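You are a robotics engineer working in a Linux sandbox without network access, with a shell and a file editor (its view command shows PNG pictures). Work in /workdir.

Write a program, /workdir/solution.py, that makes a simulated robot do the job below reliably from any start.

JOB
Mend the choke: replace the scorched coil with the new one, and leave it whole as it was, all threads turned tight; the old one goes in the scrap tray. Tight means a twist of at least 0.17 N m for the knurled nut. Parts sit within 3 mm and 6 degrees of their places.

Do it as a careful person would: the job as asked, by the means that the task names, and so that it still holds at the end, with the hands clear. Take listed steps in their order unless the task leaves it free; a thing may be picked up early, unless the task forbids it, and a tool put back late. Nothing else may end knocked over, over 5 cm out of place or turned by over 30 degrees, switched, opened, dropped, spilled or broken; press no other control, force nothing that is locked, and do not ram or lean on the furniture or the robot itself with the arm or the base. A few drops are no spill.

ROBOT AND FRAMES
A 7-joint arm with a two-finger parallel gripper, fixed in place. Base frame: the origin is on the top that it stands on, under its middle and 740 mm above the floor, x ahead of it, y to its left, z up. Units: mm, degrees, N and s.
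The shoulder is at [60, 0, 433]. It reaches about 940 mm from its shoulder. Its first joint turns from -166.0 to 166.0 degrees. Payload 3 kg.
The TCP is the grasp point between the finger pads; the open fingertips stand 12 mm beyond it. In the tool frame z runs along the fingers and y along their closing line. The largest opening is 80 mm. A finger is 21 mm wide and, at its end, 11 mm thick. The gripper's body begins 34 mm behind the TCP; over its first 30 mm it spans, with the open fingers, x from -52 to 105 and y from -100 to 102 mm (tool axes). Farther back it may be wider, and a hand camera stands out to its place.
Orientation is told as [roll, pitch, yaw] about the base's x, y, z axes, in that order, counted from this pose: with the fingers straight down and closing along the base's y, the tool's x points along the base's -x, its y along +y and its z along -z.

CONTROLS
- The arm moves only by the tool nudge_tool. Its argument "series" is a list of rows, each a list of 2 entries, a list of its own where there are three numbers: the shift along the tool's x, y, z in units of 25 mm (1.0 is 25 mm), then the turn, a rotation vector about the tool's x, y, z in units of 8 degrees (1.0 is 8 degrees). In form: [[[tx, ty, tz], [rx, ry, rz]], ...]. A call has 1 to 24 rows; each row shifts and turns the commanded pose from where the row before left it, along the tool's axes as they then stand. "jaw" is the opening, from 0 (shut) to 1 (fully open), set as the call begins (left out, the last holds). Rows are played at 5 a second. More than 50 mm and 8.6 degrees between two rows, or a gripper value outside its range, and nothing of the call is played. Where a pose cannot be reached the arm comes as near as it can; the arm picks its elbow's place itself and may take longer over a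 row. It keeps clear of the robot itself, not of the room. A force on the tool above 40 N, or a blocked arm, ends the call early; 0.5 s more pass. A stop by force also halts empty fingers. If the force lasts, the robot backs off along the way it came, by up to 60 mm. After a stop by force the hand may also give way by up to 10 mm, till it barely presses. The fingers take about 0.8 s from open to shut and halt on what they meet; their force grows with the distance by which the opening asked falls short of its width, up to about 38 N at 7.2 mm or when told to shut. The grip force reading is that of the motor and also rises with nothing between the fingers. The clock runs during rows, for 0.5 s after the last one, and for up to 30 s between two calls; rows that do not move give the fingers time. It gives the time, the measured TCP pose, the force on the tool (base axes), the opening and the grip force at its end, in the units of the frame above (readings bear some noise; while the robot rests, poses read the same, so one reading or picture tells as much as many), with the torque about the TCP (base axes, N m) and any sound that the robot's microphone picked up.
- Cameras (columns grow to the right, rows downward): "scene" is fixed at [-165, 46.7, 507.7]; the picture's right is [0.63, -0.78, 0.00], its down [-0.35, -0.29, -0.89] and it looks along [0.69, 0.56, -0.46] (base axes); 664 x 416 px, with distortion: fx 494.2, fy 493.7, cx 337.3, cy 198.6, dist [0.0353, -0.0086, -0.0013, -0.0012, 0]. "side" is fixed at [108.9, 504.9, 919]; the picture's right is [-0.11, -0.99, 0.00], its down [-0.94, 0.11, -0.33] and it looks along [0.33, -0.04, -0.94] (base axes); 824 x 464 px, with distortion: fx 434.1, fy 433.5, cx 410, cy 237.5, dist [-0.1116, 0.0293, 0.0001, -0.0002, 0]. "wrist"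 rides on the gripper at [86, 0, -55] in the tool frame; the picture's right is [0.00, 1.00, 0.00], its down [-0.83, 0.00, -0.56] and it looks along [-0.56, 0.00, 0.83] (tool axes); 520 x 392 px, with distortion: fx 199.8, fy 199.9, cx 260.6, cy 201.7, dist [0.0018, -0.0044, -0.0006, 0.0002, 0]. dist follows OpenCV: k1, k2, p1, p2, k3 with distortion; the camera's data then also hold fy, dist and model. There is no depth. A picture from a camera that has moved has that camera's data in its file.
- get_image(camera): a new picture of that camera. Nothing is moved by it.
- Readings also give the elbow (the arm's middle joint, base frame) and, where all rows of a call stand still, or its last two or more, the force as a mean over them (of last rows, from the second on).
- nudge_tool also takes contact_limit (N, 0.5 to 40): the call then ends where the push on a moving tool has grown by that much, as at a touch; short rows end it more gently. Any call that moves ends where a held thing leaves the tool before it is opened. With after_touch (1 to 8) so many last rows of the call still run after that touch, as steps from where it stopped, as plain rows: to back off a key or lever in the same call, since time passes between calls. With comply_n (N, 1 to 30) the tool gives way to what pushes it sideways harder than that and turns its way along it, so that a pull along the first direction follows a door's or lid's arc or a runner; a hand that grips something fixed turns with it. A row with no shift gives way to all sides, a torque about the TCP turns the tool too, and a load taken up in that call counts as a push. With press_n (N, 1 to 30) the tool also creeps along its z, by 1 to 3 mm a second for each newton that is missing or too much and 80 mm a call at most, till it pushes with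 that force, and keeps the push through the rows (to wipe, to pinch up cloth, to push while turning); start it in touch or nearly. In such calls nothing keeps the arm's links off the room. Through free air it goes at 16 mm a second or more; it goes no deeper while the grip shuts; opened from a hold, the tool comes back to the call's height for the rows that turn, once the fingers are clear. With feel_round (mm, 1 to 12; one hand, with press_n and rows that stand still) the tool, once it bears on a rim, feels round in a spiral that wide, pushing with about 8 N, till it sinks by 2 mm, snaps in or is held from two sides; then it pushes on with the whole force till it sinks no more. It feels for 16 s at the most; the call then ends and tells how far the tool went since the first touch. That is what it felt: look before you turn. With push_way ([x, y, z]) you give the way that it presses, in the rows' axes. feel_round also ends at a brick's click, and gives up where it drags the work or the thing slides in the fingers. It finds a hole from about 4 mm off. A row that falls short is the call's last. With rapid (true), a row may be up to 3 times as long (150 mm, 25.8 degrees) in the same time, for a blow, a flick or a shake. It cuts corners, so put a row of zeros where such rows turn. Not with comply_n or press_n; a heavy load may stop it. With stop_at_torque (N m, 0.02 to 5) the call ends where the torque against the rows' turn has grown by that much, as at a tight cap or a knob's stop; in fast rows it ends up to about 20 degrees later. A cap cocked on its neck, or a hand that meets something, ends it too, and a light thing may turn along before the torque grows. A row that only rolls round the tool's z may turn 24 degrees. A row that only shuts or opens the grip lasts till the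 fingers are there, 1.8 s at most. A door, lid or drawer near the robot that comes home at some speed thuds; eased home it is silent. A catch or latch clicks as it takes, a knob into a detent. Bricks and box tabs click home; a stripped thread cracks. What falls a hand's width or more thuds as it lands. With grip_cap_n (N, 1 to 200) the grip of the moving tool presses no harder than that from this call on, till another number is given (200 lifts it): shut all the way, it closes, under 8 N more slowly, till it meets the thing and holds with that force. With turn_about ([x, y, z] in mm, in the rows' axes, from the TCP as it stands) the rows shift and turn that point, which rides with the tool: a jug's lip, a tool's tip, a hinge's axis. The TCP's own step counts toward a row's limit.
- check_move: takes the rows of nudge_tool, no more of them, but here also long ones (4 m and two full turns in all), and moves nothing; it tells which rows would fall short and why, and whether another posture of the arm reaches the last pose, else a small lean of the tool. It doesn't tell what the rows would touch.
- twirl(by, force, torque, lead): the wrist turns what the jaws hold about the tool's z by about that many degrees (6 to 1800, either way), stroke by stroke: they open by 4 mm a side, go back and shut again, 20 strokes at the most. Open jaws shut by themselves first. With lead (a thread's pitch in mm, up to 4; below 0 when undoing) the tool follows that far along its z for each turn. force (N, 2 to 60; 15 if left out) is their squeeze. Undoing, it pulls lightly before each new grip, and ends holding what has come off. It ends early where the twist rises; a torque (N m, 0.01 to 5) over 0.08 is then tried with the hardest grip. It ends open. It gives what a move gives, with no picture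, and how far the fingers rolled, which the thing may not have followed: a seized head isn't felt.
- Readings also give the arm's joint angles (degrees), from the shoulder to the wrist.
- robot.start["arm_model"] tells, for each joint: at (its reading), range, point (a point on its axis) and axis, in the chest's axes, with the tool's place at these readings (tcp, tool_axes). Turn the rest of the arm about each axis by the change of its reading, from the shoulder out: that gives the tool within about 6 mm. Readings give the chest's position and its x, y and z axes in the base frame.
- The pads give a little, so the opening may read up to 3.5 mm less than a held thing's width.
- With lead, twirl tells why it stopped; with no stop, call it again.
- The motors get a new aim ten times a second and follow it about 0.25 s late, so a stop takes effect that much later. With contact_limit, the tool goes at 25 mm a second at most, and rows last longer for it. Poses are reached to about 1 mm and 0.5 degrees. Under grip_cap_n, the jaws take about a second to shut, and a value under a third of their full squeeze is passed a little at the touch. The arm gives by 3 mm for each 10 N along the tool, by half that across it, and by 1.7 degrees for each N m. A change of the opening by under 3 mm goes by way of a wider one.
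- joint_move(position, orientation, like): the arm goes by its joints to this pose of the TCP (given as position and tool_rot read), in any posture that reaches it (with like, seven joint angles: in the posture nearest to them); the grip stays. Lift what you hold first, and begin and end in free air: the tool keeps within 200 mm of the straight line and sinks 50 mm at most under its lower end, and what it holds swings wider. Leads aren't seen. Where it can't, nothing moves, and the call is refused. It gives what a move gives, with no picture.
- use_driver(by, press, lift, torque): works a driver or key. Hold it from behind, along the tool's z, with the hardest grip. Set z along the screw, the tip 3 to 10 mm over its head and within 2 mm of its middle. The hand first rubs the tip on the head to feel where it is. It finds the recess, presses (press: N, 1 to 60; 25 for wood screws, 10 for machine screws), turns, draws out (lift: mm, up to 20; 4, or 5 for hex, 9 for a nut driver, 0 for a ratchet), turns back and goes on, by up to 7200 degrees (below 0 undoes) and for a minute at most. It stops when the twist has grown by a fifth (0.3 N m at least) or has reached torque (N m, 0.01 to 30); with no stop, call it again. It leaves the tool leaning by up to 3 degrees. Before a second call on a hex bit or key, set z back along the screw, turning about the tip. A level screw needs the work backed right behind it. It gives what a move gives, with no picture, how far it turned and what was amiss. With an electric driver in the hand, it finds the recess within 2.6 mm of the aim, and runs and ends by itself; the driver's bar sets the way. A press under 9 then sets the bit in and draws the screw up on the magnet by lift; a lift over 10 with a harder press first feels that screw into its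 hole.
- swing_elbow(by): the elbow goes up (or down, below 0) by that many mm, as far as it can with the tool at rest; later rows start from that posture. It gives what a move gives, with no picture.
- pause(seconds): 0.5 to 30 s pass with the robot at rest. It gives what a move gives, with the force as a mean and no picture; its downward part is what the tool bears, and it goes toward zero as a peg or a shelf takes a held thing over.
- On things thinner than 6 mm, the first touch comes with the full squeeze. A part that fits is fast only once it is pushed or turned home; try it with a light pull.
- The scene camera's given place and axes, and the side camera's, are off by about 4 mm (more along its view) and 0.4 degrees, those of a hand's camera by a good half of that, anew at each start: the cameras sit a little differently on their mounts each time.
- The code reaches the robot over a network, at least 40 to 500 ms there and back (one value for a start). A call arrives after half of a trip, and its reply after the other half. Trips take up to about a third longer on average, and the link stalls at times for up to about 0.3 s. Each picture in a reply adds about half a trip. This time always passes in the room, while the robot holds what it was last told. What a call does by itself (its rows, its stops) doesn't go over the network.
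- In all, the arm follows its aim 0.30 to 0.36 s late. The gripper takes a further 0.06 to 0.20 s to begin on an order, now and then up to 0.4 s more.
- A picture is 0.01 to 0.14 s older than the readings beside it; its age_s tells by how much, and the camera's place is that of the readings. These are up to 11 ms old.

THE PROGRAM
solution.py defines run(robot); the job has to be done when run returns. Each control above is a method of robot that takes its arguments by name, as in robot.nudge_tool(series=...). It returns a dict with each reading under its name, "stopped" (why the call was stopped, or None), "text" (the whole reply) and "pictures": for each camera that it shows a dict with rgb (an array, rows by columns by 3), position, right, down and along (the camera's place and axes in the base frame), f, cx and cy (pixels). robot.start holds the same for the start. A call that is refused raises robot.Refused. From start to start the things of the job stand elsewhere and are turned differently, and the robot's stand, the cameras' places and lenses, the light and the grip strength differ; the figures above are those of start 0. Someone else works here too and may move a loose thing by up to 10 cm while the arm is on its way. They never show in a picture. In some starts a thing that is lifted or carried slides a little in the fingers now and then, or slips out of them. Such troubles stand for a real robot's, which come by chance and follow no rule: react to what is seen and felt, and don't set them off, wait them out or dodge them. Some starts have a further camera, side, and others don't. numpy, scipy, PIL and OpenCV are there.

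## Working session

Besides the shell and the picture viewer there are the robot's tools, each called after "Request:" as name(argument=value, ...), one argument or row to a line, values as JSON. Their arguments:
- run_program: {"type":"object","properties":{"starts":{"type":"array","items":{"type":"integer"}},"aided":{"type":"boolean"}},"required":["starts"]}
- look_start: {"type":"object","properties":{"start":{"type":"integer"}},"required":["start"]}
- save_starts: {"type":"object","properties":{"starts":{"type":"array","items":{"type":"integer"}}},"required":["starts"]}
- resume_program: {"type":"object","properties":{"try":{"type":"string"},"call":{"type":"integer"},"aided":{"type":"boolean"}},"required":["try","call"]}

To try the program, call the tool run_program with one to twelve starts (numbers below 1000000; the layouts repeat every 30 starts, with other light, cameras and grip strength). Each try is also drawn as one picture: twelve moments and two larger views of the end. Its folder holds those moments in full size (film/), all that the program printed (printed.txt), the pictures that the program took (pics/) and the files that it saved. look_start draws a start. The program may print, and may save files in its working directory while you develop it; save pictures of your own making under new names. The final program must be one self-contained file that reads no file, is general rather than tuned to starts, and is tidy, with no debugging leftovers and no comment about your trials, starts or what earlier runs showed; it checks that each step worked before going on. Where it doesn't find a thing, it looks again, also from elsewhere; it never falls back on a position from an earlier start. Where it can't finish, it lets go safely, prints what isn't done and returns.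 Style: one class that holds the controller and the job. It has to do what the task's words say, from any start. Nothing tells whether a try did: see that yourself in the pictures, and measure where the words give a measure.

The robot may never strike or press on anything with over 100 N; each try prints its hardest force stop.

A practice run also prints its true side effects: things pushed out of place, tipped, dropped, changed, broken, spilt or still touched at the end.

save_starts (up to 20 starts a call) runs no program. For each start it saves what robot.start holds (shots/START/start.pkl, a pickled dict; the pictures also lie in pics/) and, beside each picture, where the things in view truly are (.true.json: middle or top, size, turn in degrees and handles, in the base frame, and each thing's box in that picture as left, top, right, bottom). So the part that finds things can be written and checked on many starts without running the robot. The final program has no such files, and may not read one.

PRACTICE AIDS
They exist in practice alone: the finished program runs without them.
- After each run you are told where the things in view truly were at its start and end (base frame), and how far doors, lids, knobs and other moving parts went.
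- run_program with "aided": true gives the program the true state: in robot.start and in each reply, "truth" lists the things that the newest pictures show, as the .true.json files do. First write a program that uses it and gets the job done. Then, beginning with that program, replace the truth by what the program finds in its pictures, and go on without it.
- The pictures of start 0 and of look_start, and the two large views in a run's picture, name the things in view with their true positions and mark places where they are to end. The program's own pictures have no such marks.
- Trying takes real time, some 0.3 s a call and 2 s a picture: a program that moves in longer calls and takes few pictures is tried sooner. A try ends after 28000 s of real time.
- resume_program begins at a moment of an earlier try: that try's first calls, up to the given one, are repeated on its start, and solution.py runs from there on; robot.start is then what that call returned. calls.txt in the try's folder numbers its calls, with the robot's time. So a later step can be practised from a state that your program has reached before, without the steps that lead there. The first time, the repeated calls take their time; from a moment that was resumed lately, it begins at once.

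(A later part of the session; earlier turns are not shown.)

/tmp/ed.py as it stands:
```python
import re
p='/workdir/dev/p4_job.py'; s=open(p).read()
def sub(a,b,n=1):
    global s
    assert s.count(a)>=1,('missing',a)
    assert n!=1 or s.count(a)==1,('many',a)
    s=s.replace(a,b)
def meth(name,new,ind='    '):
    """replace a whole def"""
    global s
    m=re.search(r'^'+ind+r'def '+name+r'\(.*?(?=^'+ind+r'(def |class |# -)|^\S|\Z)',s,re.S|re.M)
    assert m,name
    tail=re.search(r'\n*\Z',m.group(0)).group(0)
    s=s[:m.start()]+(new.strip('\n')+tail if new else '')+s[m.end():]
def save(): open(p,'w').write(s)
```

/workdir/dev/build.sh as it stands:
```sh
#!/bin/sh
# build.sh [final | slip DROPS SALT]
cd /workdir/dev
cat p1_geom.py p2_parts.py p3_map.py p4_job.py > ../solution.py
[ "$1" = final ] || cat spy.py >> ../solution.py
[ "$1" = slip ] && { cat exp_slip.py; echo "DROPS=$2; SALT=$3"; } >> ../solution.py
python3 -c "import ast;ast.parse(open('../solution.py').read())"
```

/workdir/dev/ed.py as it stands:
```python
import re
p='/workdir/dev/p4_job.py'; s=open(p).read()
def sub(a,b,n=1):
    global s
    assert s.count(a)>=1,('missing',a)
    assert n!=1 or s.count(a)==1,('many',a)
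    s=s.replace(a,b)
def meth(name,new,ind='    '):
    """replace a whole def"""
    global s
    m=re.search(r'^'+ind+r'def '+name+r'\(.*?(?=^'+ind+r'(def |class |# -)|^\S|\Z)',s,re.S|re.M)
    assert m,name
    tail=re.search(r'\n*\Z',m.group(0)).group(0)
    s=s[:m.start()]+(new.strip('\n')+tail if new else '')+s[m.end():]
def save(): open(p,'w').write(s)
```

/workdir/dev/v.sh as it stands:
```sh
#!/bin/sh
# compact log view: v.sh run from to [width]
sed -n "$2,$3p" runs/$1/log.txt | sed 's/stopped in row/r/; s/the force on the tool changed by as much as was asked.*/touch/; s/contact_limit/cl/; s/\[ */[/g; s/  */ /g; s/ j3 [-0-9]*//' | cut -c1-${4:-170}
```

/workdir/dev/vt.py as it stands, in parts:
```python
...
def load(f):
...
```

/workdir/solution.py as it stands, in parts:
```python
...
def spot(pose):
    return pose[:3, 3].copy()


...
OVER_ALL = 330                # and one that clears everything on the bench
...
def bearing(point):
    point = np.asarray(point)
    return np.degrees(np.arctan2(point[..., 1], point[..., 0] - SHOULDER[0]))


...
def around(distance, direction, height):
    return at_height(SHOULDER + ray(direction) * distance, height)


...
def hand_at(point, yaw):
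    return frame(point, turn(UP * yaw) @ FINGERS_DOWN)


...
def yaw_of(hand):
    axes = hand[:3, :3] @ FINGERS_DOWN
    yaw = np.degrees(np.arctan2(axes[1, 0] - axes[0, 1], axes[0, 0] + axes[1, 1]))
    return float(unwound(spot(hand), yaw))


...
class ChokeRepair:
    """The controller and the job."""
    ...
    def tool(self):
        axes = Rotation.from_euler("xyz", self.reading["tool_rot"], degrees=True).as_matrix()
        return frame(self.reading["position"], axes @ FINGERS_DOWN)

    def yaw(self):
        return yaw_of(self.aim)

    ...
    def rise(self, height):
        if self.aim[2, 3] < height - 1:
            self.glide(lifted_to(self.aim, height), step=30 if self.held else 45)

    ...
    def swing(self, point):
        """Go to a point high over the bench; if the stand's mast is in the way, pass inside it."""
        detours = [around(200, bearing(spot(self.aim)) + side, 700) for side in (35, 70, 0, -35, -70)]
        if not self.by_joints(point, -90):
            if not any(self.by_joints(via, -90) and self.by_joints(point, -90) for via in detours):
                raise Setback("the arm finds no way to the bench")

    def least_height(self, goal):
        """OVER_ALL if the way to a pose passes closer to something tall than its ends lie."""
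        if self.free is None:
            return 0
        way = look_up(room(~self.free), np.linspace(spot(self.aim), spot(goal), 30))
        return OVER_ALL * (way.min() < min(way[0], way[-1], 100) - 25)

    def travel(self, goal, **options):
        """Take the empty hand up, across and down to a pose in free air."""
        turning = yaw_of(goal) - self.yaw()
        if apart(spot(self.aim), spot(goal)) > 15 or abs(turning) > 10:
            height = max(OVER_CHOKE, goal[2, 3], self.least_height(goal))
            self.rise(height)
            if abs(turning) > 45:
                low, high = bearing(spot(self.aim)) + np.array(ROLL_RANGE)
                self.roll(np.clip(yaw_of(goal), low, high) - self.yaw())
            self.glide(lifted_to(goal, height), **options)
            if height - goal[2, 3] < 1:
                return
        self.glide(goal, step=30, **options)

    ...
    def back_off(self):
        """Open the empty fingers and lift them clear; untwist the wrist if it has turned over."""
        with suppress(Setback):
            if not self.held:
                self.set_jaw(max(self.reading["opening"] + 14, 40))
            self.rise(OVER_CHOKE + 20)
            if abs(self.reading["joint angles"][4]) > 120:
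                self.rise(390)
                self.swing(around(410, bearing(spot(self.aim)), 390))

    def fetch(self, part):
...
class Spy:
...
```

```bash
cd /workdir && free -m; dmesg 2>/dev/null | tail -5; cat /sys/fs/cgroup/memory.max /sys/fs/cgroup/memory.events 2>/dev/null; sed -n 879,1010p runs/024_start29/log.txt | grep -E '^ *#(60[1-9]|61[0-9]|65[0-9]|66[0-9])' | grep -v look | sed 's/ e \[.*op / /; s/out of reach, approached as far as the arm can//; s/(1 is at t.*//' | cut -c1-150 | head -40; python3 - <<'E'
import pickle,numpy as np
L=pickle.load(open('runs/024_start29/log.pkl','rb')) if 0 else None
E
tail -30 runs/024_start29/log.txt | cut -c1-200 | grep -v '^ *>' | tail -12
```

```text
               total        used        free      shared  buff/cache   available
Mem:            3987         377        3635          13         197        3610
Swap:              0           0           0
 #601 1825s n2 [522.2 532.5  26. ] 149.5 39.0 j3 140 jaw=0.50 
 #602 1827s n4 [518.6 529.5 166.1] 149.5 40.3 j3 132  
  #603 1830s n4 [519.1 529.  166.4] 212.9 40.3 j3 98   : row 3 (row 3: joint 2, 7 at its end 
  #604 1832s n5 [519.7 531.2 166.5] 221.4 80.0 j3 96 jaw=1  : row 2 (row 2: joint 2, 7 at its end 
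 #605 1834s n2 [519.7 531.2 166.4] 221.4 80.0 j3 96 jaw=1 
  #606 1836s n3 [519.2 533.9 166.8] 229.8 80.0 j3 94 jaw=1  : row 2 (row 2: joint 2, 7 at its end 
 #607 1838s n2 [519.1 534.  166.8] 229.8 80.0 j3 94 jaw=1 
  #608 1839s n1 [519.7 535.2 166.7] 234.0 80.0 j3 93 jaw=1  : row 1 (row 1: joint 2, 7 at its end 
 #609 1841s n2 [519.6 535.4 166.8] 234.0 80.0 j3 93 jaw=1 
  #610 1843s n1 [519.6 535.3 166.8] 234.0 80.0 j3 93 jaw=1 
  #612 1847s n4 [519.4 535.2 166.5] 144.0 80.0 j3 106  
  #613 1848s n2 [519.6 530.7 165.3] 144.0 80.0 j3 104 jaw=1 
  #615 1852s n4 [520.  530.2 164.8] 54.0 80.0 j3 104  
  #616 1854s n1 [519.8 530.7 164.5] 54.0 80.0 j3 104 jaw=1 
  #618 1857s n4 [519.6 530.6 164.7] -36.0 80.0 j3 103  
  #619 1859s n1 [520.8 530.4 164.8] -36.0 80.0 j3 103 jaw=1 
  #651 1965s n9 [597.  372.3 161.2] 225.0 37.5 j3 150  
  #652 1968s n7 [343.8 209.3 147.6] 225.0 37.9 j3 164 jaw=0.48 
  #653 1970s n2 [344.2 209.5 144.2] 225.1 37.9 j3 164 jaw=0.48  : row 1 (row 1: joint 3, 7 at its end 
 #654 1972s n2 [344.2 209.5 144.2] 225.3 52.3 j3 164 jaw=0.65 
 #655 1973s n1 [342.1 209.8 164. ] 225.3 52.3 j3 154  
  #656 1976s n2 [342.4 209.6 164.1] 180.0 52.3 j3 140  
  #657 1978s n1 [340.2 209.1 143.2] 180.0 38.4 j3 150 jaw=0.48 
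  #658 1980s n2 [338.8 208.6 101.2] 180.0 38.4 j3 161 jaw=0.48 
  #660 1989s n19 [340.5 207.2  15.1] 180.0 38.4 j3 126 contact_limit=5 
  #661 1991s n1 [340.  208.8  15.2] 180.0 38.4 j3 126 contact_limit=5 
  #662 1993s n2 [340.  208.7  15.2] 180.0 23.9 j3 126 jaw=0.00 
  #663 1996s n5 [339.8 207.8  40.1] 180.0 23.9 j3 123 contact_limit=15 
  #664 1998s n10 [385.9 241.2  58.4] 201.9 23.9 j3 114   : row 4 (row 4: joint 2, 7 at its end 
 #665 2000s n3 [386.8 241.2 147.9] 194.5 23.9 j3 102  
  #666 2002s n10 [387.6 242.5  57.2] 201.8 23.9 j3 114   : row 4 (row 4: joint 2, 7 at its end 
 #667 2005s n3 [385.2 241.9 149.3] 194.5 23.9 j3 101  
  #668 2007s n10 [388.2 244.8  55.7] 201.8 23.9 j3 114   : row 4 (row 4: joint 2, 7 at its end 
 #716 2116s n2 [376.  290.1 231.8] 200.0 e [ -2.8   1.2 -28.2] [ 0.  0. -0.] F [-0.3 -0.1 -0.1] T0.00 op 79.4 j3 88 jaw=1 
  #717 2118s n2 [376.  290.1 231.8] 200.0 e [0. 0. 0.] [0. 0. 0.] F [ 0.2 -0.1 -0.2] T-0.03 op 79.4 j3 88 jaw=1 
  #718 2120s n2 [376.  290.1 231.8] 200.0 e [0. 0. 0.] [0. 0. 0.] F [ 0.2 -0.2  0.2] T0.01 op 79.4 j3 88 jaw=1 
  #719 2122s n2 [376.  290.1 231.8] 200.0 e [0. 0. 0.] [0. 0. 0.] F [-0.   0.1 -0.1] T-0.03 op 79.4 j3 88 jaw=1 
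 #720 2123s n1 [375.7 290.2 242.8] 200.0 e [ -0.3   0.1 -17.2] [-0.1 -0.1 -0. ] F [ 0.8  0.6 -0.3] T-0.03 op 79.4 j3 86   out of reach, approached as far as the arm can: row 1 (row 1: joint 2, 7 at it
 !! InterruptedError the arm was stopped on its way
 #721 2125s n2 [375.7 290.3 242.8] 200.0 e [ -0.3   0.2 -17.2] [ 0. -0. -0.] F [-0.2  0.1 -0.1] T-0.03 op 79.4 j3 86 jaw=1 
  #722 2127s n2 [375.7 290.3 242.7] 200.0 e [ 0.   0.  -0.1] [0. 0. 0.] F [ 0.2  0.1 -0.2] T-0.02 op 79.4 j3 86 jaw=1 
  #723 2129s n2 [375.7 290.3 242.7] 200.0 e [ 0.   0.  -0.1] [0. 0. 0.] F [ 0.2 -0.3  0. ] T0.00 op 79.4 j3 86 jaw=1 
  #724 2131s n2 [375.7 290.3 242.7] 200.0 e [ 0.   0.  -0.1] [0. 0. 0.] F [-0.1  0.1 -0.1] T-0.01 op 79.4 j3 86 jaw=1 
 #725 2133s n1 [375.7 292.3 257.8] 200.0 e [-0.   2.  -2.2] [0. 0. 0.] F [ 0.3  0.2 -0.3] T-0.02 op 79.4 j3 84  
cpu 702.39944513
```

```bash
cd /workdir && dev/v.sh 024_start15 826 900 210 | grep -v look; cat dev/rl.py
```

```text
 > search_choke [view] [567.5 421.3 0. ] 125
 = <[567.6 421.2 0. ] 43.5> ERR [-0.4 -0.8 -0.5] yaw -0.5 tilt 0 [(0.57, 547), (0.42, 770), (0.35, 796), (0.25, 877)]
 #551 1463s n11 [494.6 351.3 116.8] 240.9 e [0.5 0.8 0.3] [0.1 0.2 0.1] F [-0.2 -0.7 -0.4] T0.01 op 38.8 cl=5 
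 #552 1465s n2 [494.5 351.2 116.7] 240.9 e [0.4 0.7 0.2] [0.1 0.2 0.3] F [-0.1 0.1 0.3] T0.10 op 23.4 jaw=0.00 
 > creep knurled nut 0.23
 #553 1466s n1 [494.5 351.2 116.7] 233.9 e [0.4 0.7 0.2] [0.1 0.1 0.7] F [0.7 -2.3 -0.2] T0.28 op 23.4 
 #554 1468s n1 [494.5 351.2 116.7] 230.9 e [0.4 0.7 0.2] [0.1 0.1 0.9] F [0.7 0.7 -1. ] T0.35 op 23.4 
 #555 1470s n2 [494.5 351.2 116.7] 230.9 e [0.4 0.7 0.2] [0.1 0.1 -0. ] F [-0. -0.2 0.1] T0.02 op 38.8 jaw=0.48 
> slide <[619. 470.6 0. ] 44.2>
 > haul [<[567.5 421.3 0. ] 44.0>,<[621.9 473.4 0. ] 44.0>] 0
 #556 1472s n1 [494.1 350.6 160.3] 230.9 e [0. 0.1 0.3] [0.1 0.1 0.1] F [-0.7 0.3 0.3] T0.01 op 38.8 
 #557 1474s n3 [568. 421. 159.6] 224.0 e [0.5 -0.3 -0.4] [-0.2 0.4 -0.1] F [0.3 1.3 0.4] T0.02 op 43.6 jaw=0.55 
 > search_choke [view] [567.5 421.3 0. ] 125
 = <[567.4 421.6 0. ] 43.8> ERR [-0.6 -0.4 -0.5] yaw -0.2 tilt 0 [(0.62, 683), (0.63, 677), (0.36, 828), (0.32, 815)]
 #559 1478s n2 [568.1 420.7 124.4] 224.0 e [0.6 -0.6 0.4] [-0.1 0.1 -0.1] F [-0.6 0.4 0.3] T0.00 op 43.6 
 #560 1481s n7 [568. 421.2 94.3] 224.0 e [0.5 -0.1 0.3] [-0.1 0.1 -0.1] F [-0.1 -0.6 0.5] T-0.02 op 43.6 cl=6 
 #561 1484s n2 [567. 422. 93.3] 224.0 e [-0.5 0.7 -0.7] [-0.1 0.1 0. ] F [-1.6 1.2 0.1] T0.01 op 23.8 jaw=0.00 
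 #562 1487s n16 [581.7 434.3 93.2] 223.9 e [-40.2 -39.1 -9.8] [-0.6 0.6 -0.1] F [-1.2 0. 0.6] T0.02 op 24.0 STOP r 10: the force on the tool passed its limit at 40 N (the readings are from after the stop); the 
 #563 1490s n1 [581.7 434.3 93.2] 223.9 e [-0. -0. -0.8] [-0.1 0.1 0. ] F [1.7 1.7 -2.6] T0.00 op 23.5 stops so far: 1, the hardest at 40 N
 #564 1493s n2 [581.9 434.3 92.3] 223.9 e [0.2 -0. -1.7] [0. -0. 0.] F [0.1 0. -0.2] T0.00 op 43.6 jaw=0.55 stops so far: 1, the hardest at 40 N
 #565 1495s n2 [581.2 434.8 160.4] 223.9 e [-0.5 0.5 0.4] [0. -0. 0.] F [-0.6 0.5 0.5] T0.00 op 43.6 stops so far: 1, the hardest at 40 N
 > study_choke
 #566 1498s n6 [581.7 432.4 329.5] 223.9 e [0.3 -0.4 -0.5] [-0.1 0. 0. ] F [0.5 0.4 0. ] T0.01 op 43.6 stops so far: 1, the hardest at 40 N
 > search_choke [view] [581.4 432.8 0. ] 200
 = <[582.1 433.7 0. ] 43.7> ERR [0.1 0.7 -0.5] yaw -0.3 tilt 0 [(0.68, 943), (0.68, 943), (0.63, 936), (0.46, 1026), (0.54, 793)]
 #568 1504s n6 [581.8 433.2 175.6] 223.7 e [-0.3 -0.5 0.6] [-0.1 -0.1 0.2] F [-0.8 0.4 0.6] T0.01 op 79.5 jaw=1 stops so far: 1, the hardest at 40 N
 #570 1508s n4 [581.8 433.5 175.3] 133.7 e [-0.2 -0. 0.1] [0. 0.2 -0.4] F [0.7 0.8 0.3] T-0.01 op 79.5 stops so far: 1, the hardest at 40 N
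 #571 1509s n1 [582.9 433.6 175.1] 133.7 e [0.8 -0.1 0.1] [0. 0.1 -0.3] F [-0.1 -0.3 0.2] T-0.03 op 79.5 jaw=1 stops so far: 1, the hardest at 40 N
 #573 1513s n4 [581.8 433.8 175.3] 43.7 e [-0.5 0.1 0.3] [0.1 0.1 -0.4] F [1.3 -0.8 0.1] T0.00 op 79.5 stops so far: 1, the hardest at 40 N
 #574 1515s n1 [582.1 433.6 175.3] 43.7 e [-0. -0.1 0.3] [0.1 0.1 0. ] F [-0.8 -0.2 0.5] T-0.01 op 79.5 jaw=1 stops so far: 1, the hardest at 40 N
 #576 1518s n4 [581.6 433.9 175.4] -46.3 e [-0.5 0.2 0.3] [0.2 -0.2 -0.5] F [0.9 0.4 -1.1] T0.03 op 79.5 stops so far: 1, the hardest at 40 N
 #577 1520s n1 [581.6 433.8 175.5] -46.3 e [-0.5 0.1 0.5] [0.2 -0.2 0. ] F [0.6 0.6 -0.4] T0.02 op 79.5 jaw=1 stops so far: 1, the hardest at 40 N
 = <[581.8 433.3 0. ] 43.7> ERR [-0.2 0.3 -0.5] yaw -0.3 tilt 0 [(0.7, 1725)]
> slide <[619. 470.6 0. ] 44.2>
 > haul [<[581.8 433.3 0. ] 43.7>,<[621.8 473.4 0. ] 43.7>] 0
 #579 1525s n4 [581.7 434.3 175.2] 43.7 e [-0.3 0.6 0.1] [-0.1 0.1 0.5] F [0. 0.2 0.2] T0.02 op 79.5 stops so far: 1, the hardest at 40 N
 #580 1527s n1 [582.2 433.5 160. ] 43.7 e [0.4 0.2 0. ] [0. 0.1 0. ] F [0.3 -0.6 -0.4] T0.01 op 43.6 jaw=0.55 stops so far: 1, the hardest at 40 N
 > search_choke [view] [581.8 433.3 0. ] 125
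 = <[581.8 433.7 0. ] 43.7> ERR [-0.2 0.7 -0.5] yaw -0.3 tilt 0 [(0.65, 681), (0.63, 683), (0.42, 768), (0.5, 649)]
 #582 1531s n2 [582.2 433.9 123.4] 43.7 e [0.4 0.6 -0.6] [-0.1 0.2 0. ] F [0.1 -0.3 -0.5] T-0.04 op 43.6 stops so far: 1, the hardest at 40 N
 #583 1534s n7 [581.4 433.3 93.8] 43.7 e [-0.4 0. -0.2] [0. 0.1 0. ] F [0.6 0.7 0.4] T0.01 op 43.6 cl=6 stops so far: 1, the hardest at 40 N
 #584 1537s n2 [581. 433.7 93.9] 43.7 e [-0.8 0.4 -0.1] [0. 0.1 0. ] F [-0.8 0.8 0. ] T0.07 op 23.5 jaw=0.00 stops so far: 1, the hardest at 40 N
 #585 1540s n13 [610.1 460.5 93.5] 43.5 e [-11.7 -12.9 -9.5] [-0.6 0.6 -0.2] F [-2.2 0.2 -0.5] T-0.01 op 23.5 STOP r 13: the force on the tool passed its limit at 40 N (the readings are from after the stop); th
 #586 1543s n1 [610.1 460.5 93.5] 43.5 e [0. 0. -0.5] [-0.1 0.1 0. ] F [1.8 0.1 -3.2] T0.09 op 23.5 stops so far: 2, the hardest at 40 N
 #587 1546s n2 [610.4 460.7 94.5] 43.5 e [0.3 0.2 0.5] [-0.1 0.1 0. ] F [0. 0.1 -0.8] T0.02 op 43.4 jaw=0.55 stops so far: 2, the hardest at 40 N
 #588 1548s n2 [610.4 460.3 159.8] 43.5 e [0.3 -0.2 -0.2] [-0.1 0.1 0. ] F [0.2 0.5 0.2] T0.01 op 43.4 stops so far: 2, the hardest at 40 N
 > study_choke
 #589 1551s n6 [609.9 459.4 330.9] 43.5 e [-0.2 0.3 0.9] [-0.2 -0.2 0. ] F [0.3 0. -0.5] T-0.02 op 43.4 stops so far: 2, the hardest at 40 N
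 > search_choke [view] [610.1 459.1 0. ] 200
 = <[609.4 458.5 0. ] 43.2> ERR [0.4 -0.5 -0.5] yaw 0.2 tilt 0 [(0.69, 942), (0.69, 942), (0.42, 1056), (0.52, 932), (0.54, 975)]
 #591 1556s n4 [609.8 459.6 331.2] -46.8 e [-0.2 0.4 0.8] [0.1 0.1 -0.4] F [0.1 0.1 -0.7] T0.05 op 43.4 stops so far: 2, the hardest at 40 N
 #592 1558s n4 [610.3 459.1 174.9] -46.8 e [0.9 0.6 -0.1] [0. 0. -0.] F [0.2 0.4 -0.4] T0.01 op 79.8 jaw=1 stops so far: 2, the hardest at 40 N
 #594 1562s n4 [609.7 459.4 175.5] 43.2 e [-0. 0.7 0.5] [0.1 0.3 0.5] F [-0.6 -0.7 0.3] T0.04 op 79.8 stops so far: 2, the hardest at 40 N
 #595 1564s n1 [609.2 459.3 175.3] 43.2 e [-0.2 0.8 0.3] [0.1 0.3 0.3] F [-0.2 0.6 -0.1] T0.03 op 79.8 jaw=1 stops so far: 2, the hardest at 40 N
 #597 1568s n4 [609. 458.6 175.2] 133.2 e [-0.3 -0.1 0.1] [-0.2 0.1 0.3] F [0.1 0.5 -0.5] T0.02 op 79.8 stops so far: 2, the hardest at 40 N
 #598 1569s n1 [609.1 458.6 175.4] 133.2 e [-0.3 0.1 0.4] [-0.1 0.1 -0.2] F [0.2 -0.8 -0.3] T0.01 op 79.8 jaw=1 stops so far: 2, the hardest at 40 N
 #600 1573s n4 [608.5 458.8 174.6] 223.2 e [-0.8 0.3 -0.5] [-0.1 -0.2 0.4] F [-0.5 -0.3 -0.2] T0.00 op 79.8 stops so far: 2, the hardest at 40 N
 #601 1574s n1 [608.5 458.9 174.8] 223.2 e [-0.9 0.4 -0.2] [-0.1 -0.1 -0.1] F [0. -0.5 -0.3] T0.00 op 79.8 jaw=1 stops so far: 2, the hardest at 40 N
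 = <[609.4 458.6 0. ] 43.3> ERR [0.4 -0.4 -0.5] yaw 0.3 tilt 0 [(0.65, 1722)]
> slide <[619. 470.6 0. ] 44.2>
 > haul [<[609.4 458.6 0. ] 43.3>,<[621.5 473.7 0. ] 43.3>] 0
 #603 1579s n1 [608.9 458. 160.2] 223.3 e [-0.5 -0.6 0.2] [-0.1 -0.1 -0.2] F [-0.2 0.2 0.2] T0.01 op 43.9 jaw=0.55 stops so far: 2, the hardest at 40 N
# load the pictures of a traced run:  V=rload('012_start13')
exec(open('/workdir/dev/vt.py').read())
import json,glob
from PIL import Image
SOL={'knurled nut':NUT,'clamp bar':CLAMP,'insulating bar':INSULATOR,'iron yoke':YOKE,'spacer ring':RING,'new coil':COIL,'scorched coil':COIL,'scrap tray':TRAY}
def rload(f,only=None):
    L=pickle.load(open(f'/workdir/runs/{f}/log.pkl','rb')); F=sorted(glob.glob(f'/workdir/runs/{f}/pics/*_wrist.png'))[1:]; V={}
    for e,p in zip(L,F):
        if only and not only(e): continue
        pic=json.load(open(p[:-3]+'json')); pic['rgb']=np.array(Image.open(p).convert('RGB'))
        v=view_of(pic); v.tool=toolpose(e); v.camera=v.tool@e['mount']; mask_hand(v,v.tool,e['opening']); v.e=e; v.file=p
        v.T=[t for t in e['truth'] if 'centre' in t]; V[e['n']]=v
    return V
def crop(v,body,pose,half=45,k=5,others=(),at=None):
    im=draw(v,body,pose,k,others); c=project(v,apply(pose,[at if at is not None else [0,0,8]]))[0]
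    im=cv2.copyMakeBorder(im,*[half*k*2]*4,cv2.BORDER_CONSTANT); x,y=(c*k).astype(int)+half*k
    return (im[max(y,0):y+2*half*k,max(x,0):x+2*half*k]*1.5).clip(0,255).astype(np.uint8)
```

```bash
cd /workdir && for d in runs/02[34]_start*; do grep -A12 '> haul' $d/log.txt | awk '/jaw=0.00/{getline; print}' | sed "s/.*n\([0-9]*\) \[.*\] \([-0-9.]*\) e \(\[[^]]*\]\).*F \(\[[^]]*\]\).*j3 *[-0-9]*/n\1 e\3 F\4/; s/  */ /g" | cut -c1-70 | sed "s|^|${d#runs/} |"; done | head -60; for d in runs/02[034]_start*; do echo -n "${d#runs/}: "; grep -o 'j3 [-0-9]*' $d/log.txt | awk '{a=$2<0?-$2:$2; if(a>m)m=a; if(a>70)n++} END{printf "%d/%d  ", m, n+0}'; done
```

```text
023_start0 n15 e[ 1.2 -0.1 -8.8] F[ 7.3 8.4 -20.9] 
023_start0 n16 e[-6.3 -4.4 -9.7] F[-13.3 -14.9 -7.4] 
023_start10 n18 e[ 0.4 2.2 -6.7] F[ 8.1 10.1 -15. ] 
023_start10 n18 e[-5. -5.3 -8.4] F[ -8.7 -12. -9.6] 
023_start12 n27 e[ 2.4 0.6 -6.6] F[ 4.6 8.6 -14.7] 
023_start12 n8 e[ 8.5 -5.4 -5.4] F[ 11.8 -10.9 -5.3] 
023_start12 n6 e[-5.7 0.1 -6. ] F[ -9.7 7.9 -12.8] 
023_start12 n27 e[ 3.7 -3.2 -7.3] F[ 8. -1.6 -13.2] 
023_start27 n11 e[-1.7 -5.3 -7.8] F[ -0.7 -6. -21.6] 
023_start27 n10 e[-0.5 0.6 -8.3] F[ 2.4 6. -22.9] 
023_start3 n14 e[-2. 3.1 -8.8] F[ 2.8 9.8 -19. ] 
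023_start4 n24 e[-7.6 -2.4 -9. ] F[ -9.8 -1.4 -17.5] 
023_start5 n8 e[-1.1 1.4 -8.5] F[ 8.2 6.8 -20.8] 
023_start5 n9 e[-7.6 -4.4 -8.6] F[-11.9 -12.1 -9.3] 
024_start14 n19 e[-3.8 3.5 -8.6] F[ -1.6 11.1 -16.2] 
024_start14 n17 e[ 0.7 -8.2 -7.5] F[ 0. -16.2 -7.5] 
024_start15 n15 e[-1.2 1.1 -7.4] F[ 8.5 7.5 -18.6] 
024_start15 n16 e[-40.2 -39.1 -9.8] F[-1.2 0. 0.6] STOP stopped in row 10: the for
024_start15 n13 e[-11.7 -12.9 -9.5] F[-2.2 0.2 -0.5] STOP stopped in row 13: the f
024_start15 n7 e[-4.3 -5.5 -9.1] F[ -9.9 -11.9 -9.5] stops so far: 2, the hardest 
024_start29 n9 e[-1.2 4.2 -8.6] F[ 7.5 8.7 -17.1] 
024_start3 n15 e[-2.5 3.3 -8.8] F[ 4.9 8.5 -18.2] 
024_start3 n15 e[-3.5 -6.1 -8.8] F[ -4.8 -12.1 -8.4] 
024_start4 n24 e[-6.7 -1.4 -8.8] F[-10.7 -0.6 -18.2] 
024_start4 n24 e[ 1.9 -0.1 0.8] F[ 8.5 0.7 -22.6] 
024_start6 n19 e[-2.1 -1.2 -7.6] F[ -6.7 -5.8 -18.3] 
024_start6 n14 e[-1.4 2.2 -9.4] F[ 7.9 8.9 -15.6] 
024_start6 n15 e[-4.3 -5.3 -9.5] F[ -9.1 -9.8 -12.3] 
024_start6 n19 e[-1.2 -6.6 -8.2] F[ -2.5 -9.3 -12.7] 
024_start6 n6 e[-3.5 -5.7 -9.2] F[ -6.9 -9.9 -11.4] 
024_start9 n27 e[ 0.8 -6.3 -7.2] F[ -3.8 -12.3 -12.7] 
024_start9 n5 e[ 2.2 -11.2 -8.9] F[ -0.6 -18.3 -8.1] 
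024_start9 n15 e[ 1.3 0.8 -6.4] F[ 8.8 9.1 -14.4] 
024_start9 n15 e[-3.6 -5.4 -6.3] F[-10.4 -11.1 -6. ] 
024_start9 n6 e[-3.8 -5.8 -7.7] F[ -8. -12.2 -5.4] 
024_start9 n27 e[ 1.7 -7.4 -7.3] F[ 4.4 -12.4 -12.2] 
024_start9 n8 e[-1.9 -7.6 -9.4] F[ -6.6 -15. -6.5] 
020_start11: 62/0  020_start13: 114/1  020_start16: 73/1  020_start18: 65/0  020_start21: 116/3  020_start22: 64/0  020_start23: 67/0  020_start24: 76/1  020_start25: 82/21  020_start26: 118/1  020_start28: 64/0  020_start29: 68/0  023_start0: 64/0  023_start1: 71/1  023_start10: 62/0  023_start12: 69/0  023_start19: 120/4  023_start2: 66/0  023_start27: 54/0  023_start3: 165/246  023_start4: 67/0  023_start5: 77/1  023_start7: 58/0  023_start8: 109/12  024_start1: 60/0  024_start11: 62/0  024_start13: 64/0  024_start14: 79/1  024_start15: 74/1  024_start29: 165/314  024_start3: 79/5  024_start4: 65/0  024_start6: 66/0  024_start7: 57/0  024_start8: 63/0  024_start9: 77/1  
```

```bash
cd /workdir && grep -n -E 'j3 ' runs/024_start29/log.txt | awk '{for(i=1;i<=NF;i++) if($i=="j3") v=$(i+1); if (v-p>25||p-v>25) print; p=v}' | sed 's/ e \[.*op / /; s/out of reach, approached as far as the arm can//; s/(1 is at t.*//; s/  */ /g' | cut -c1-120 | tail -42 | head -30; python3 - <<'E'
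import re
exec(open('/workdir/dev/p1_geom.py').read())
import pickle
L=pickle.load(open('/workdir/runs/024_start29/log.pkl','rb'))
for e in L:
    if e['n']>520: print(e['n'],e['position'],e['tool_rot'],e['joint angles'],e['elbow'])
E
```

```text
91: #48 88s n15 [514.2 333.8 117.1] 238.3 23.7 j3 -6 jaw=0 
92: #49 92s n14 [513.9 334. 116.6] -61.7 36.0 j3 -51 jaw=0.45 
93: #50 96s n15 [514.3 333.9 117.4] 238.3 24.0 j3 0 jaw=0 
94: #51 100s n14 [513.8 334.1 118. ] -61.7 36.0 j3 -48 jaw=0.45 
95: #52 104s n15 [514.3 334. 118.9] 238.3 24.0 j3 4 jaw=0 
96: #53 108s n14 [514. 335.1 118. ] -61.7 36.0 j3 -46 jaw=0.45 
97: #54 112s n15 [514.8 334.7 119. ] 238.3 24.2 j3 7 jaw=0 
98: #55 116s n14 [514.3 333.3 119.2] -61.7 35.5 j3 -44 jaw=0.45 
99: #56 120s n15 [513.9 333. 120.1] 238.3 24.1 j3 7 jaw=0 
100: #57 123s n14 [514.6 334. 121.1] -61.7 36.0 j3 -45 jaw=0.45 
101: #58 127s n15 [514.2 333.5 122.2] 238.3 23.8 j3 7 jaw=0 
102: #59 131s n14 [514.5 334.5 121.3] -61.7 35.8 j3 -45 jaw=0.45 
103: #60 135s n15 [514.3 333.9 121.7] 238.3 24.0 j3 8 jaw=0 
104: #61 139s n14 [514.3 334.4 121.5] -61.7 36.2 j3 -44 jaw=0.45 
105: #62 143s n15 [514.6 333.7 122.8] 238.3 24.0 j3 9 jaw=0 
116: #70 159s n12 [341.7 209.5 160.7] -61.5 38.0 j3 -35 
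124: #76 173s n15 [699.6 418.9 117.3] 235.2 24.0 j3 18 jaw=0 
125: #77 177s n14 [700. 419.7 117.6] -64.8 36.0 j3 -28 jaw=0.45 
126: #78 180s n15 [699.6 419.1 118.5] 235.2 24.3 j3 20 jaw=0 
127: #79 184s n14 [699.2 420. 118.7] -64.8 36.0 j3 -29 jaw=0.45 
128: #80 189s n15 [699.9 419.4 119.4] 235.2 24.0 j3 19 jaw=0 
129: #81 193s n14 [700.3 418.8 120.2] -64.8 36.2 j3 -28 jaw=0.45 
130: #82 197s n15 [699.1 418.6 120.6] 235.2 23.9 j3 20 jaw=0 
131: #83 200s n14 [698.9 419. 119.6] -64.8 36.0 j3 -27 jaw=0.45 
132: #84 204s n15 [699.5 418.8 120.9] 235.2 24.1 j3 20 jaw=0 
133: #85 208s n14 [699.5 419.8 121.6] -64.8 36.1 j3 -27 jaw=0.45 
134: #86 212s n15 [699.9 419.3 122.4] 235.2 24.0 j3 19 jaw=0 
135: #87 216s n14 [699.2 418.4 122.1] -64.8 35.9 j3 -28 jaw=0.45 
136: #88 220s n15 [699.4 418.5 122.8] 235.2 24.1 j3 21 jaw=0 
137: #89 224s n14 [698.4 418.5 123.6] -64.8 35.8 j3 -27 jaw=0.45 
528 [410.3, 315.4, 166.0] [0.0, 0.0, -43.1] [-63.6, -51.5, 112.2, 135.8, 72.9, 49.2, 37.9] [10.5, 271.5, 605.4]
531 [410.8, 315.3, 165.8] [0.0, 0.1, 46.9] [-69.8, -41.9, 118.6, 136.6, 64.4, 40.6, -48.4] [43.9, 252.1, 641.4]
534 [410.1, 314.4, 164.3] [0.1, 0.2, 137.0] [-80.3, -31.9, 129.0, 138.3, 52.1, 31.2, -131.4] [86.6, 220.2, 674.0]
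537 [409.7, 314.6, 164.8] [0.3, 0.2, -132.8] [-98.7, -23.1, 145.9, 140.8, 33.3, 23.0, -209.0] [135.1, 178.1, 697.4]
554 [499.2, 500.4, 166.9] [0.0, -0.2, -126.1] [-106.0, -45.8, 151.6, 97.9, 29.3, 44.1, -202.5] [176.3, 255.0, 603.0]
557 [499.4, 500.7, 166.5] [-0.1, -0.1, 143.5] [-92.8, -53.7, 135.0, 96.4, 47.6, 50.8, -121.5] [130.9, 284.3, 571.4]
560 [499.9, 500.5, 165.9] [-0.1, -0.2, 53.7] [-85.8, -61.1, 124.7, 95.4, 59.0, 57.0, -36.4] [105.8, 304.0, 543.4]
563 [499.6, 500.5, 165.9] [0.1, 0.1, -36.5] [-81.4, -68.2, 116.7, 94.6, 68.0, 63.6, 50.9] [87.0, 314.8, 519.8]
581 [502.5, 501.1, 165.9] [-0.1, -0.1, -126.3] [-101.2, -48.7, 145.4, 96.7, 36.2, 46.4, -206.2] [161.5, 266.6, 590.9]
584 [501.6, 500.1, 166.1] [0.0, -0.1, 143.6] [-90.6, -56.1, 131.6, 95.8, 51.4, 52.9, -123.4] [126.3, 291.7, 564.4]
587 [500.6, 501.2, 165.0] [0.1, 0.1, 53.6] [-84.3, -64.1, 121.5, 94.4, 62.4, 60.0, -37.3] [99.9, 309.1, 533.7]
590 [501.6, 501.1, 165.8] [0.1, -0.1, -36.5] [-80.7, -70.4, 114.6, 93.9, 70.2, 65.3, 50.4] [84.0, 318.9, 507.7]
611 [519.6, 535.3, 166.8] [-7.1, 12.4, -142.6] [-74.0, -98.2, 93.1, 94.8, 110.5, 79.9, -208.6] [52.9, 324.7, 384.4]
614 [519.6, 530.7, 165.3] [-2.5, -1.2, 141.2] [-80.7, -84.0, 103.6, 86.1, 85.5, 75.6, -127.1] [88.2, 325.4, 446.8]
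617 [519.8, 530.7, 164.5] [0.4, -1.5, 52.2] [-81.3, -83.5, 104.2, 85.1, 83.4, 75.5, -37.3] [89.6, 325.2, 448.7]
620 [520.8, 530.4, 164.8] [1.1, 0.5, -37.1] [-81.5, -84.5, 103.2, 84.6, 84.2, 76.9, 52.1] [94.1, 324.5, 442.5]
624 [516.7, 523.6, 99.2] [-0.7, -0.4, 148.7] [-84.1, -84.4, 112.1, 83.3, 82.2, 68.7, -133.6] [103.3, 323.8, 431.2]
635 [606.4, 374.3, 159.8] [-0.1, 0.0, 24.7] [-92.2, -75.5, 110.2, 94.8, 76.2, 69.2, -26.6] [149.8, 313.1, 482.9]
638 [319.2, 323.2, 96.8] [-0.2, 0.1, 39.9] [-49.3, -64.4, 117.1, 140.9, 93.0, 53.4, -44.7] [-78.7, 276.8, 536.8]
650 [597.3, 373.5, 159.6] [-0.1, 0.1, 24.5] [-90.4, -76.0, 109.3, 96.6, 77.4, 69.8, -26.8] [140.8, 309.7, 485.6]
659 [338.8, 208.6, 101.2] [0.0, 0.2, 179.8] [-108.5, -25.7, 160.7, 152.9, 72.8, 8.5, -198.5] [154.2, 186.9, 683.5]
```

```bash
cd /workdir && for r in 024_start29 023_start3 023_start8; do echo == $r; n=$(grep -n -E 'j3 -?(9[0-9]|1[0-9][0-9]) ' runs/$r/log.txt | head -1 | cut -d: -f1); sed -n "$((n-5)),$((n+9))p" runs/$r/log.txt | grep -v look | sed 's/ e \[.*op / /; s/out of reach, approached as far as the arm can//; s/(1 is at t.*//; s/  */ /g' | cut -c1-130; done; python3 - <<'E'
exec(open('/workdir/dev/p1_geom.py').read())
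import pickle,glob
for f in sorted(glob.glob('/workdir/runs/02[034]_start*/log.pkl')):
    L=pickle.load(open(f,'rb'))
    J=np.array([e['joint angles'] for e in L]); E=np.array([e['elbow'] for e in L])
    bad=(abs(J[:,2])>70)
    print(f.split('/')[3],'min elbow z',E[:,2].min().round(),'max|j3|',abs(J[:,2]).max(),'max|j5|',abs(J[:,4]).max(),[tuple(j[:3].round().astype(int).tolist()) for j in J[bad][:3]])
E
```

```text
== 024_start29
 #344 983s n4 [449. 159.9 165.4] 207.3 80.1 j3 66 
 #345 984s n1 [448.9 159.8 165.3] 207.3 80.1 j3 66 jaw=1 
 > locate scorched coil [view,view,view,view] [447.9 157.1 26.1] 30
 = [(0.23, [462.0, 153.0, 20.0], 75)]
 #347 1009s n4 [447.9 159.8 329. ] 207.3 80.1 j3 107 
 #348 1012s n8 [271.1 429.7 333.2] 249.0 80.1 j3 97 jaw=1 
 #350 1016s n4 [270.6 429.4 331. ] 159.0 80.1 j3 107 
 #351 1018s n1 [269.6 430.1 329.9] 159.0 80.1 j3 107 jaw=1 
 #353 1022s n4 [270.2 430.4 328.5] 69.0 80.1 j3 118 
 #354 1024s n1 [269.1 430.7 329.2] 69.0 80.1 j3 118 jaw=1 
 #356 1028s n4 [269. 431. 328.7] -21.0 80.1 j3 126 
== 023_start3
 #616 1714s n4 [260.4 424.9 329.6] -20.2 79.9 j3 77 
 #617 1715s n1 [260.4 424.9 329.6] -20.2 79.9 j3 76 jaw=1 
 > locate knurled nut [view,view,view,view] [175.3 507.1 0. ] 350
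 = [(0.42, [463.0, 326.0, 9.0], 81), (0.44, [83.0, 209.0, 15.0], 103), (0.39, [113.0, 232.0, 9.0], 78)]
 #619 1746s n7 [465.2 309.6 163.2] -47.6 79.9 j3 130 jaw=1 
 #621 1749s n4 [465.2 310. 164.8] 42.4 79.9 j3 144 
 #622 1750s n1 [465.1 310.2 164.7] 42.4 79.9 j3 144 jaw=1 
 #624 1753s n4 [465.4 310.2 165.5] 132.4 79.9 j3 161 
 #625 1754s n1 [465.2 310.3 165.3] 132.4 79.9 j3 161 jaw=1 
 #627 1756s n4 [465.3 310.5 165.3] 222.4 79.9 j3 165 
 #628 1758s n1 [465.3 310.5 165.3] 222.4 79.9 j3 163 jaw=1 
== 023_start8
 #157 433s n16 [444.5 251.7 40. ] -43.0 42.8 j3 -26 contact_limit=3.00 STOP stopped in row 14: the force on the tool changed by as
 #158 434s n2 [444.5 251.8 40.2] -43.0 56.8 j3 -26 jaw=0.71 
 #159 436s n2 [443.9 251.8 108.4] -43.0 56.8 j3 -35 
> study_choke
 #161 439s n5 [445.2 249.6 331. ] -43.0 56.8 j3 -109 
 #162 441s n6 [601.3 453.7 329.7] -43.0 56.8 j3 -49 
 > search_choke [view] [601.4 451.9 0. ] 200
 = <[600.4 450. 0. ] 101.8> ERR [-0.6 -2. -0.5] yaw -0.2 tilt 0 [(0.67, 1202), (0.67, 1202), (0.22, 1212), (0.42, 1200), (0.35, 94
 #164 444s n3 [602.3 452.9 331.5] 11.8 56.8 j3 -41 
 #165 446s n4 [603.2 450.4 174.7] 11.8 79.5 j3 -35 jaw=1 
 #167 449s n4 [600.3 450.3 175.9] 101.8 79.5 j3 -20 
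 #168 450s n1 [600.5 449.9 175.8] 101.8 79.5 j3 -20 jaw=1 
020_start11 min elbow z 492.0 max|j3| 62.4 max|j5| 68.6 []
020_start13 min elbow z 534.0 max|j3| 64.5 max|j5| 70.5 []
020_start16 min elbow z 470.0 max|j3| 62.5 max|j5| 68.1 []
020_start18 min elbow z 498.0 max|j3| 63.7 max|j5| 69.7 []
020_start21 min elbow z 480.0 max|j3| 73.3 max|j5| 95.9 [(-23, 39, 73)]
020_start22 min elbow z 505.0 max|j3| 64.0 max|j5| 70.2 []
020_start23 min elbow z 499.0 max|j3| 66.6 max|j5| 67.3 []
020_start24 min elbow z 497.0 max|j3| 65.2 max|j5| 77.9 []
020_start25 min elbow z 465.0 max|j3| 61.0 max|j5| 64.9 []
020_start26 min elbow z 523.0 max|j3| 63.6 max|j5| 70.0 []
020_start28 min elbow z 481.0 max|j3| 63.9 max|j5| 69.6 []
020_start29 min elbow z 476.0 max|j3| 66.2 max|j5| 77.5 []
023_start0 min elbow z 489.0 max|j3| 64.5 max|j5| 71.1 []
023_start1 min elbow z 474.0 max|j3| 60.7 max|j5| 66.2 []
023_start10 min elbow z 463.0 max|j3| 62.1 max|j5| 67.8 []
023_start12 min elbow z 446.0 max|j3| 68.9 max|j5| 61.3 []
023_start19 min elbow z 479.0 max|j3| 72.9 max|j5| 79.8 [(157, 35, -73), (-18, 47, 72)]
023_start2 min elbow z 476.0 max|j3| 66.3 max|j5| 74.1 []
023_start27 min elbow z 528.0 max|j3| 52.3 max|j5| 65.4 []
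023_start3 min elbow z 490.0 max|j3| 163.1 max|j5| 84.8 [(91, 51, -70), (113, 9, -76), (-12, -20, 76)]
023_start4 min elbow z 588.0 max|j3| 66.6 max|j5| 70.6 []
023_start5 min elbow z 496.0 max|j3| 67.7 max|j5| 74.2 []
023_start7 min elbow z 540.0 max|j3| 57.5 max|j5| 62.4 []
023_start8 min elbow z 448.0 max|j3| 68.9 max|j5| 74.7 []
024_start1 min elbow z 475.0 max|j3| 60.4 max|j5| 66.2 []
024_start14 min elbow z 495.0 max|j3| 68.7 max|j5| 75.6 []
024_start15 min elbow z 497.0 max|j3| 65.0 max|j5| 71.8 []
024_start29 min elbow z 384.0 max|j3| 163.2 max|j5| 110.5 [(-32, 30, 97), (-43, 12, 107), (-54, 7, 118)]
024_start3 min elbow z 490.0 max|j3| 73.8 max|j5| 78.6 [(116, 32, -72), (112, 39, -74)]
024_start4 min elbow z 547.0 max|j3| 65.0 max|j5| 68.4 []
024_start6 min elbow z 491.0 max|j3| 66.0 max|j5| 82.3 []
024_start7 min elbow z 480.0 max|j3| 57.4 max|j5| 62.1 []
024_start8 min elbow z 485.0 max|j3| 62.1 max|j5| 67.5 []
024_start9 min elbow z 446.0 max|j3| 61.6 max|j5| 66.6 []
```

```bash
cd /workdir && python3 - <<'E'
exec(open('dev/ed.py').read())
sub('''    def least_height(self, goal):''','''    def untwist(self):
        """Take up the plain posture again if the shoulder or the wrist has turned over."""
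        angles = np.abs(self.reading["joint angles"])
        if (angles[2] > 90 and angles[1] > 20) or angles[4] > 120:
            self.rise(OVER_ALL)
            self.swing(around(410, bearing(spot(self.aim)), 390))

    def least_height(self, goal):''')
sub('''        turning = yaw_of(goal) - self.yaw()
        if apart''','''        self.untwist()
        turning = yaw_of(goal) - self.yaw()
        if apart''')
sub('''            if abs(self.reading["joint angles"][4]) > 120:
                self.rise(390)
                self.swing(around(410, bearing(spot(self.aim)), 390))
''','''        with suppress(Setback):
            self.untwist()
''')
sub('''Open the empty fingers and lift them clear; untwist the wrist if it has turned over.''','''Open the empty fingers and lift them clear.''')
save()
E
cat > dev/exp_flip.py <<'E'

def run(robot):
    global _f
    _f=open('log.txt','w')
    j=_job[0]=ChokeRepair(Spy(robot))
    def J(t): print(t,np.round(spot(j.tool())),round(j.yaw()),j.reading['joint angles'],j.reading['elbow'][2],j.reading['clock'])
    un=j.untwist; j.untwist=lambda:None
    j.rise(390); j.swing(around(410,30,390))
    for k,(sgn,last) in enumerate([(1,[520,530,200]),(-1,[700,100,200]),(1,[340,210,200])]):
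        try:
            y=(207,249,-21) if sgn>0 else (-60,-40,230)
            j.travel(hand_at(np.array([449,160,200.]),50.)); j.travel(hand_at(np.array([449,160,200.]),y[0])); J('a')
            j.travel(hand_at(np.array([271,430,330.]),y[1])); J('b')
            j.travel(hand_at(np.array([271,430,330.]),y[2])); J('c')
            j.travel(hand_at(np.array([465,310,200.]),y[2]));J('d')
            j.travel(hand_at(np.array(last,float),100.));J('e')
            j.travel(hand_at(np.array(last,float),0.));J('e')
        except Setback as e: J(str(e))
        try: un(); J('UNTWISTED')
        except Setback as e: J(str(e))
        print([l for l in j.reading['text'].split('\n')][:1])
E
dev/build.sh; cat dev/exp_flip.py >> solution.py
```

```text
(no output)
```

Request:
run_program(
  starts=[29],
  aided=true,
)

```text
start 29: the program ran to its end; ended at 75 s after 42 calls; force stops 0; side effects: none; picture: runs/025_start29/film.png
truly, at the start (base frame, mm): choke core middle [627.0, 400.0, 57.0], turned -155.0 degrees; red choke coil middle [682.0, 425.0, 39.0], turned -155.0 degrees; spacer ring middle [682.0, 425.0, 62.0], turned -155.0 degrees; new coil middle [346.0, 424.0, 17.0], turned -174.0 degrees; spacer ring middle [627.0, 400.0, 62.0], turned -155.0 degrees; blue choke coil middle [573.0, 375.0, 39.0], turned -155.0 degrees; spacer ring middle [573.0, 375.0, 62.0], turned -155.0 degrees; iron yoke middle [627.0, 400.0, 74.0], turned -155.0 degrees; insulating bar middle [627.0, 400.0, 86.0], turned -155.0 degrees; clamp bar middle [627.0, 400.0, 96.0], turned -155.0 degrees; knurled nut middle [720.0, 442.0, 111.0], turned -155.0 degrees; knurled nut middle [535.0, 357.0, 111.0], turned -155.0 degrees; scorched coil middle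 [627.0, 400.0, 39.0], turned -155.0 degrees; scrap tray top [488.0, 188.0, 4.0], turned -96.0 degrees; scrap tray middle [488.0, 188.0, 15.0], turned -96.0 degrees; parts bin middle [520.0, -95.0, 45.0], turned -135.0 degrees
truly, at the end (base frame, mm): choke core middle [627.0, 400.0, 57.0], turned -155.0 degrees; red choke coil middle [682.0, 425.0, 39.0], turned -155.0 degrees; spacer ring middle [682.0, 425.0, 62.0], turned -155.0 degrees; new coil middle [346.0, 424.0, 17.0], turned -174.0 degrees; spacer ring middle [627.0, 400.0, 62.0], turned -155.0 degrees; blue choke coil middle [573.0, 375.0, 39.0], turned -155.0 degrees; spacer ring middle [573.0, 375.0, 62.0], turned -155.0 degrees; iron yoke middle [627.0, 400.0, 74.0], turned -155.0 degrees; insulating bar middle [627.0, 400.0, 86.0], turned -155.0 degrees; clamp bar middle [627.0, 400.0, 96.0], turned -155.0 degrees; knurled nut middle [720.0, 442.0, 111.0], turned -155.0 degrees; knurled nut middle [535.0, 357.0, 111.0], turned -155.0 degrees; scorched coil middle [627.0, 400.0, 39.0], turned -155.0 degrees; scrap tray top [488.0, 188.0, 4.0], turned -96.0 degrees; scrap tray middle [488.0, 188.0, 15.0], turned -96.0 degrees; parts bin middle [520.0, -95.0, 45.0], turned -135.0 degrees
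a [448. 160. 199.] 207 [21.7, 6.9, 0.7, 152.5, -0.1, 20.7, -184.5] 740.6 10.4
b [268. 429. 332.] 249 [43.9, -4.3, 20.3, 139.4, 2.0, 44.5, -186.4] 755.8 14.1
c [272. 431. 331.] -21 [31.9, -4.1, 31.9, 138.9, 2.9, 44.6, 82.7] 753.4 18.1
d [463. 309. 202.] -21 [19.3, 17.5, 17.1, 135.7, -11.1, 27.8, 66.5] 709.1 20.9
e [523. 527. 197.] 100 [23.5, 48.6, 31.1, 88.7, -29.9, 51.2, -34.9] 589.5 25.8
e [521. 531. 201.] 0 [36.9, 44.3, 14.6, 89.3, -13.4, 48.0, 56.4] 602.2 29.3
UNTWISTED [521. 531. 201.] 0 [36.9, 44.3, 14.6, 89.3, -13.4, 48.0, 56.4] 602.2 29.3
['clock: 29.3']
a [448. 162. 200.] -60 [10.3, 7.0, 11.5, 152.4, -4.2, 20.8, 85.8] 736.1 35.9
b [270. 432. 328.] -40 [27.9, -3.8, 36.2, 138.8, 3.2, 44.3, 101.7] 753.6 39.5
c [272. 431. 331.] 230 [38.6, -3.8, 25.1, 138.8, 2.8, 44.6, -168.1] 752.9 43.5
d [466. 309. 202.] 230 [24.3, 17.4, 12.3, 135.2, -7.8, 28.0, -187.1] 710.7 45.6
e [701. 102. 198.] 100 [19.5, 35.8, -11.4, 104.2, 10.6, 41.1, -98.0] 644.7 49.7
e [699. 100. 201.] 0 [36.0, 39.0, -29.5, 104.1, 26.4, 43.8, -7.2] 631.3 52.4
UNTWISTED [699. 100. 201.] 0 [36.0, 39.0, -29.5, 104.1, 26.4, 43.8, -7.2] 631.3 52.4
['clock: 52.4']
a [449. 160. 200.] 207 [31.5, 6.9, -8.6, 152.3, 3.3, 21.0, -187.1] 734.6 58.8
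b [270. 432. 331.] 249 [52.7, -3.4, 11.3, 138.7, 0.9, 44.7, -185.8] 753.4 62.5
c [271. 430. 329.] -21 [41.0, -3.6, 23.0, 138.9, 1.7, 44.5, 83.7] 755.8 66.5
d [468. 309. 200.] -21 [29.8, 17.7, 6.9, 134.9, -4.6, 27.8, 61.4] 710.4 68.6
e [340. 210. 199.] 100 [1.9, -1.7, 36.0, 165.0, 3.5, 16.4, -65.6] 749.5 72.1
e [339. 210. 200.] 0 [-1.3, -2.3, 39.6, 165.2, 4.5, 16.8, 33.9] 750.2 74.7
UNTWISTED [339. 210. 200.] 0 [-1.3, -2.3, 39.6, 165.2, 4.5, 16.8, 33.9] 750.2 74.7
['clock: 74.7']
```

```bash
cd /workdir && cat > dev/exp_flip.py <<'E'

def run(robot):
    global _f
    _f=open('log.txt','w')
    j=_job[0]=ChokeRepair(Spy(robot))
    def J(t): print(t,np.round(spot(j.tool())),round(j.yaw()),j.reading['joint angles'],j.reading['elbow'][2],j.reading['clock'])
    un=j.untwist; j.untwist=lambda:None
    j.rise(390); j.swing(around(410,30,390))
    for k,(sgn,last,yaw) in enumerate([(1,[520,530,200],150),(-1,[700,100,200],0),(1,[340,210,200],200),(1,[600,370,200],20)]):
        try:
            j.travel(hand_at(np.array([449,160,200.]),50.))
            j.reading=robot.swing_elbow(by=-70); j.aim=j.tool(); J('swung')
            if j.reading['joint angles'][2]*sgn<0: sgn=-sgn
            j.rise(329); J('a')
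            j.travel(hand_at(np.array([271,430,330.]),60.)); J('b')
            if abs(j.reading['joint angles'][2])<90:
                j.reading=robot.joint_move(position=[271,430,390],orientation=[0,0,60],like=[64-sgn*130,-5,sgn*130,140,0,45,0]); j.aim=j.tool(); J('forced')
            j.travel(hand_at(np.array([465,310,200.]),-20.));J('d')
            j.travel(hand_at(np.array(last,float),yaw));J('e')
        except Setback as e: J(str(e))
        except robot.Refused as e: J(str(e))
        try: un(); J('UNTWISTED')
        except Setback as e: J(str(e))
E
dev/build.sh; cat dev/exp_flip.py >> solution.py
```

```text
(no output)
```

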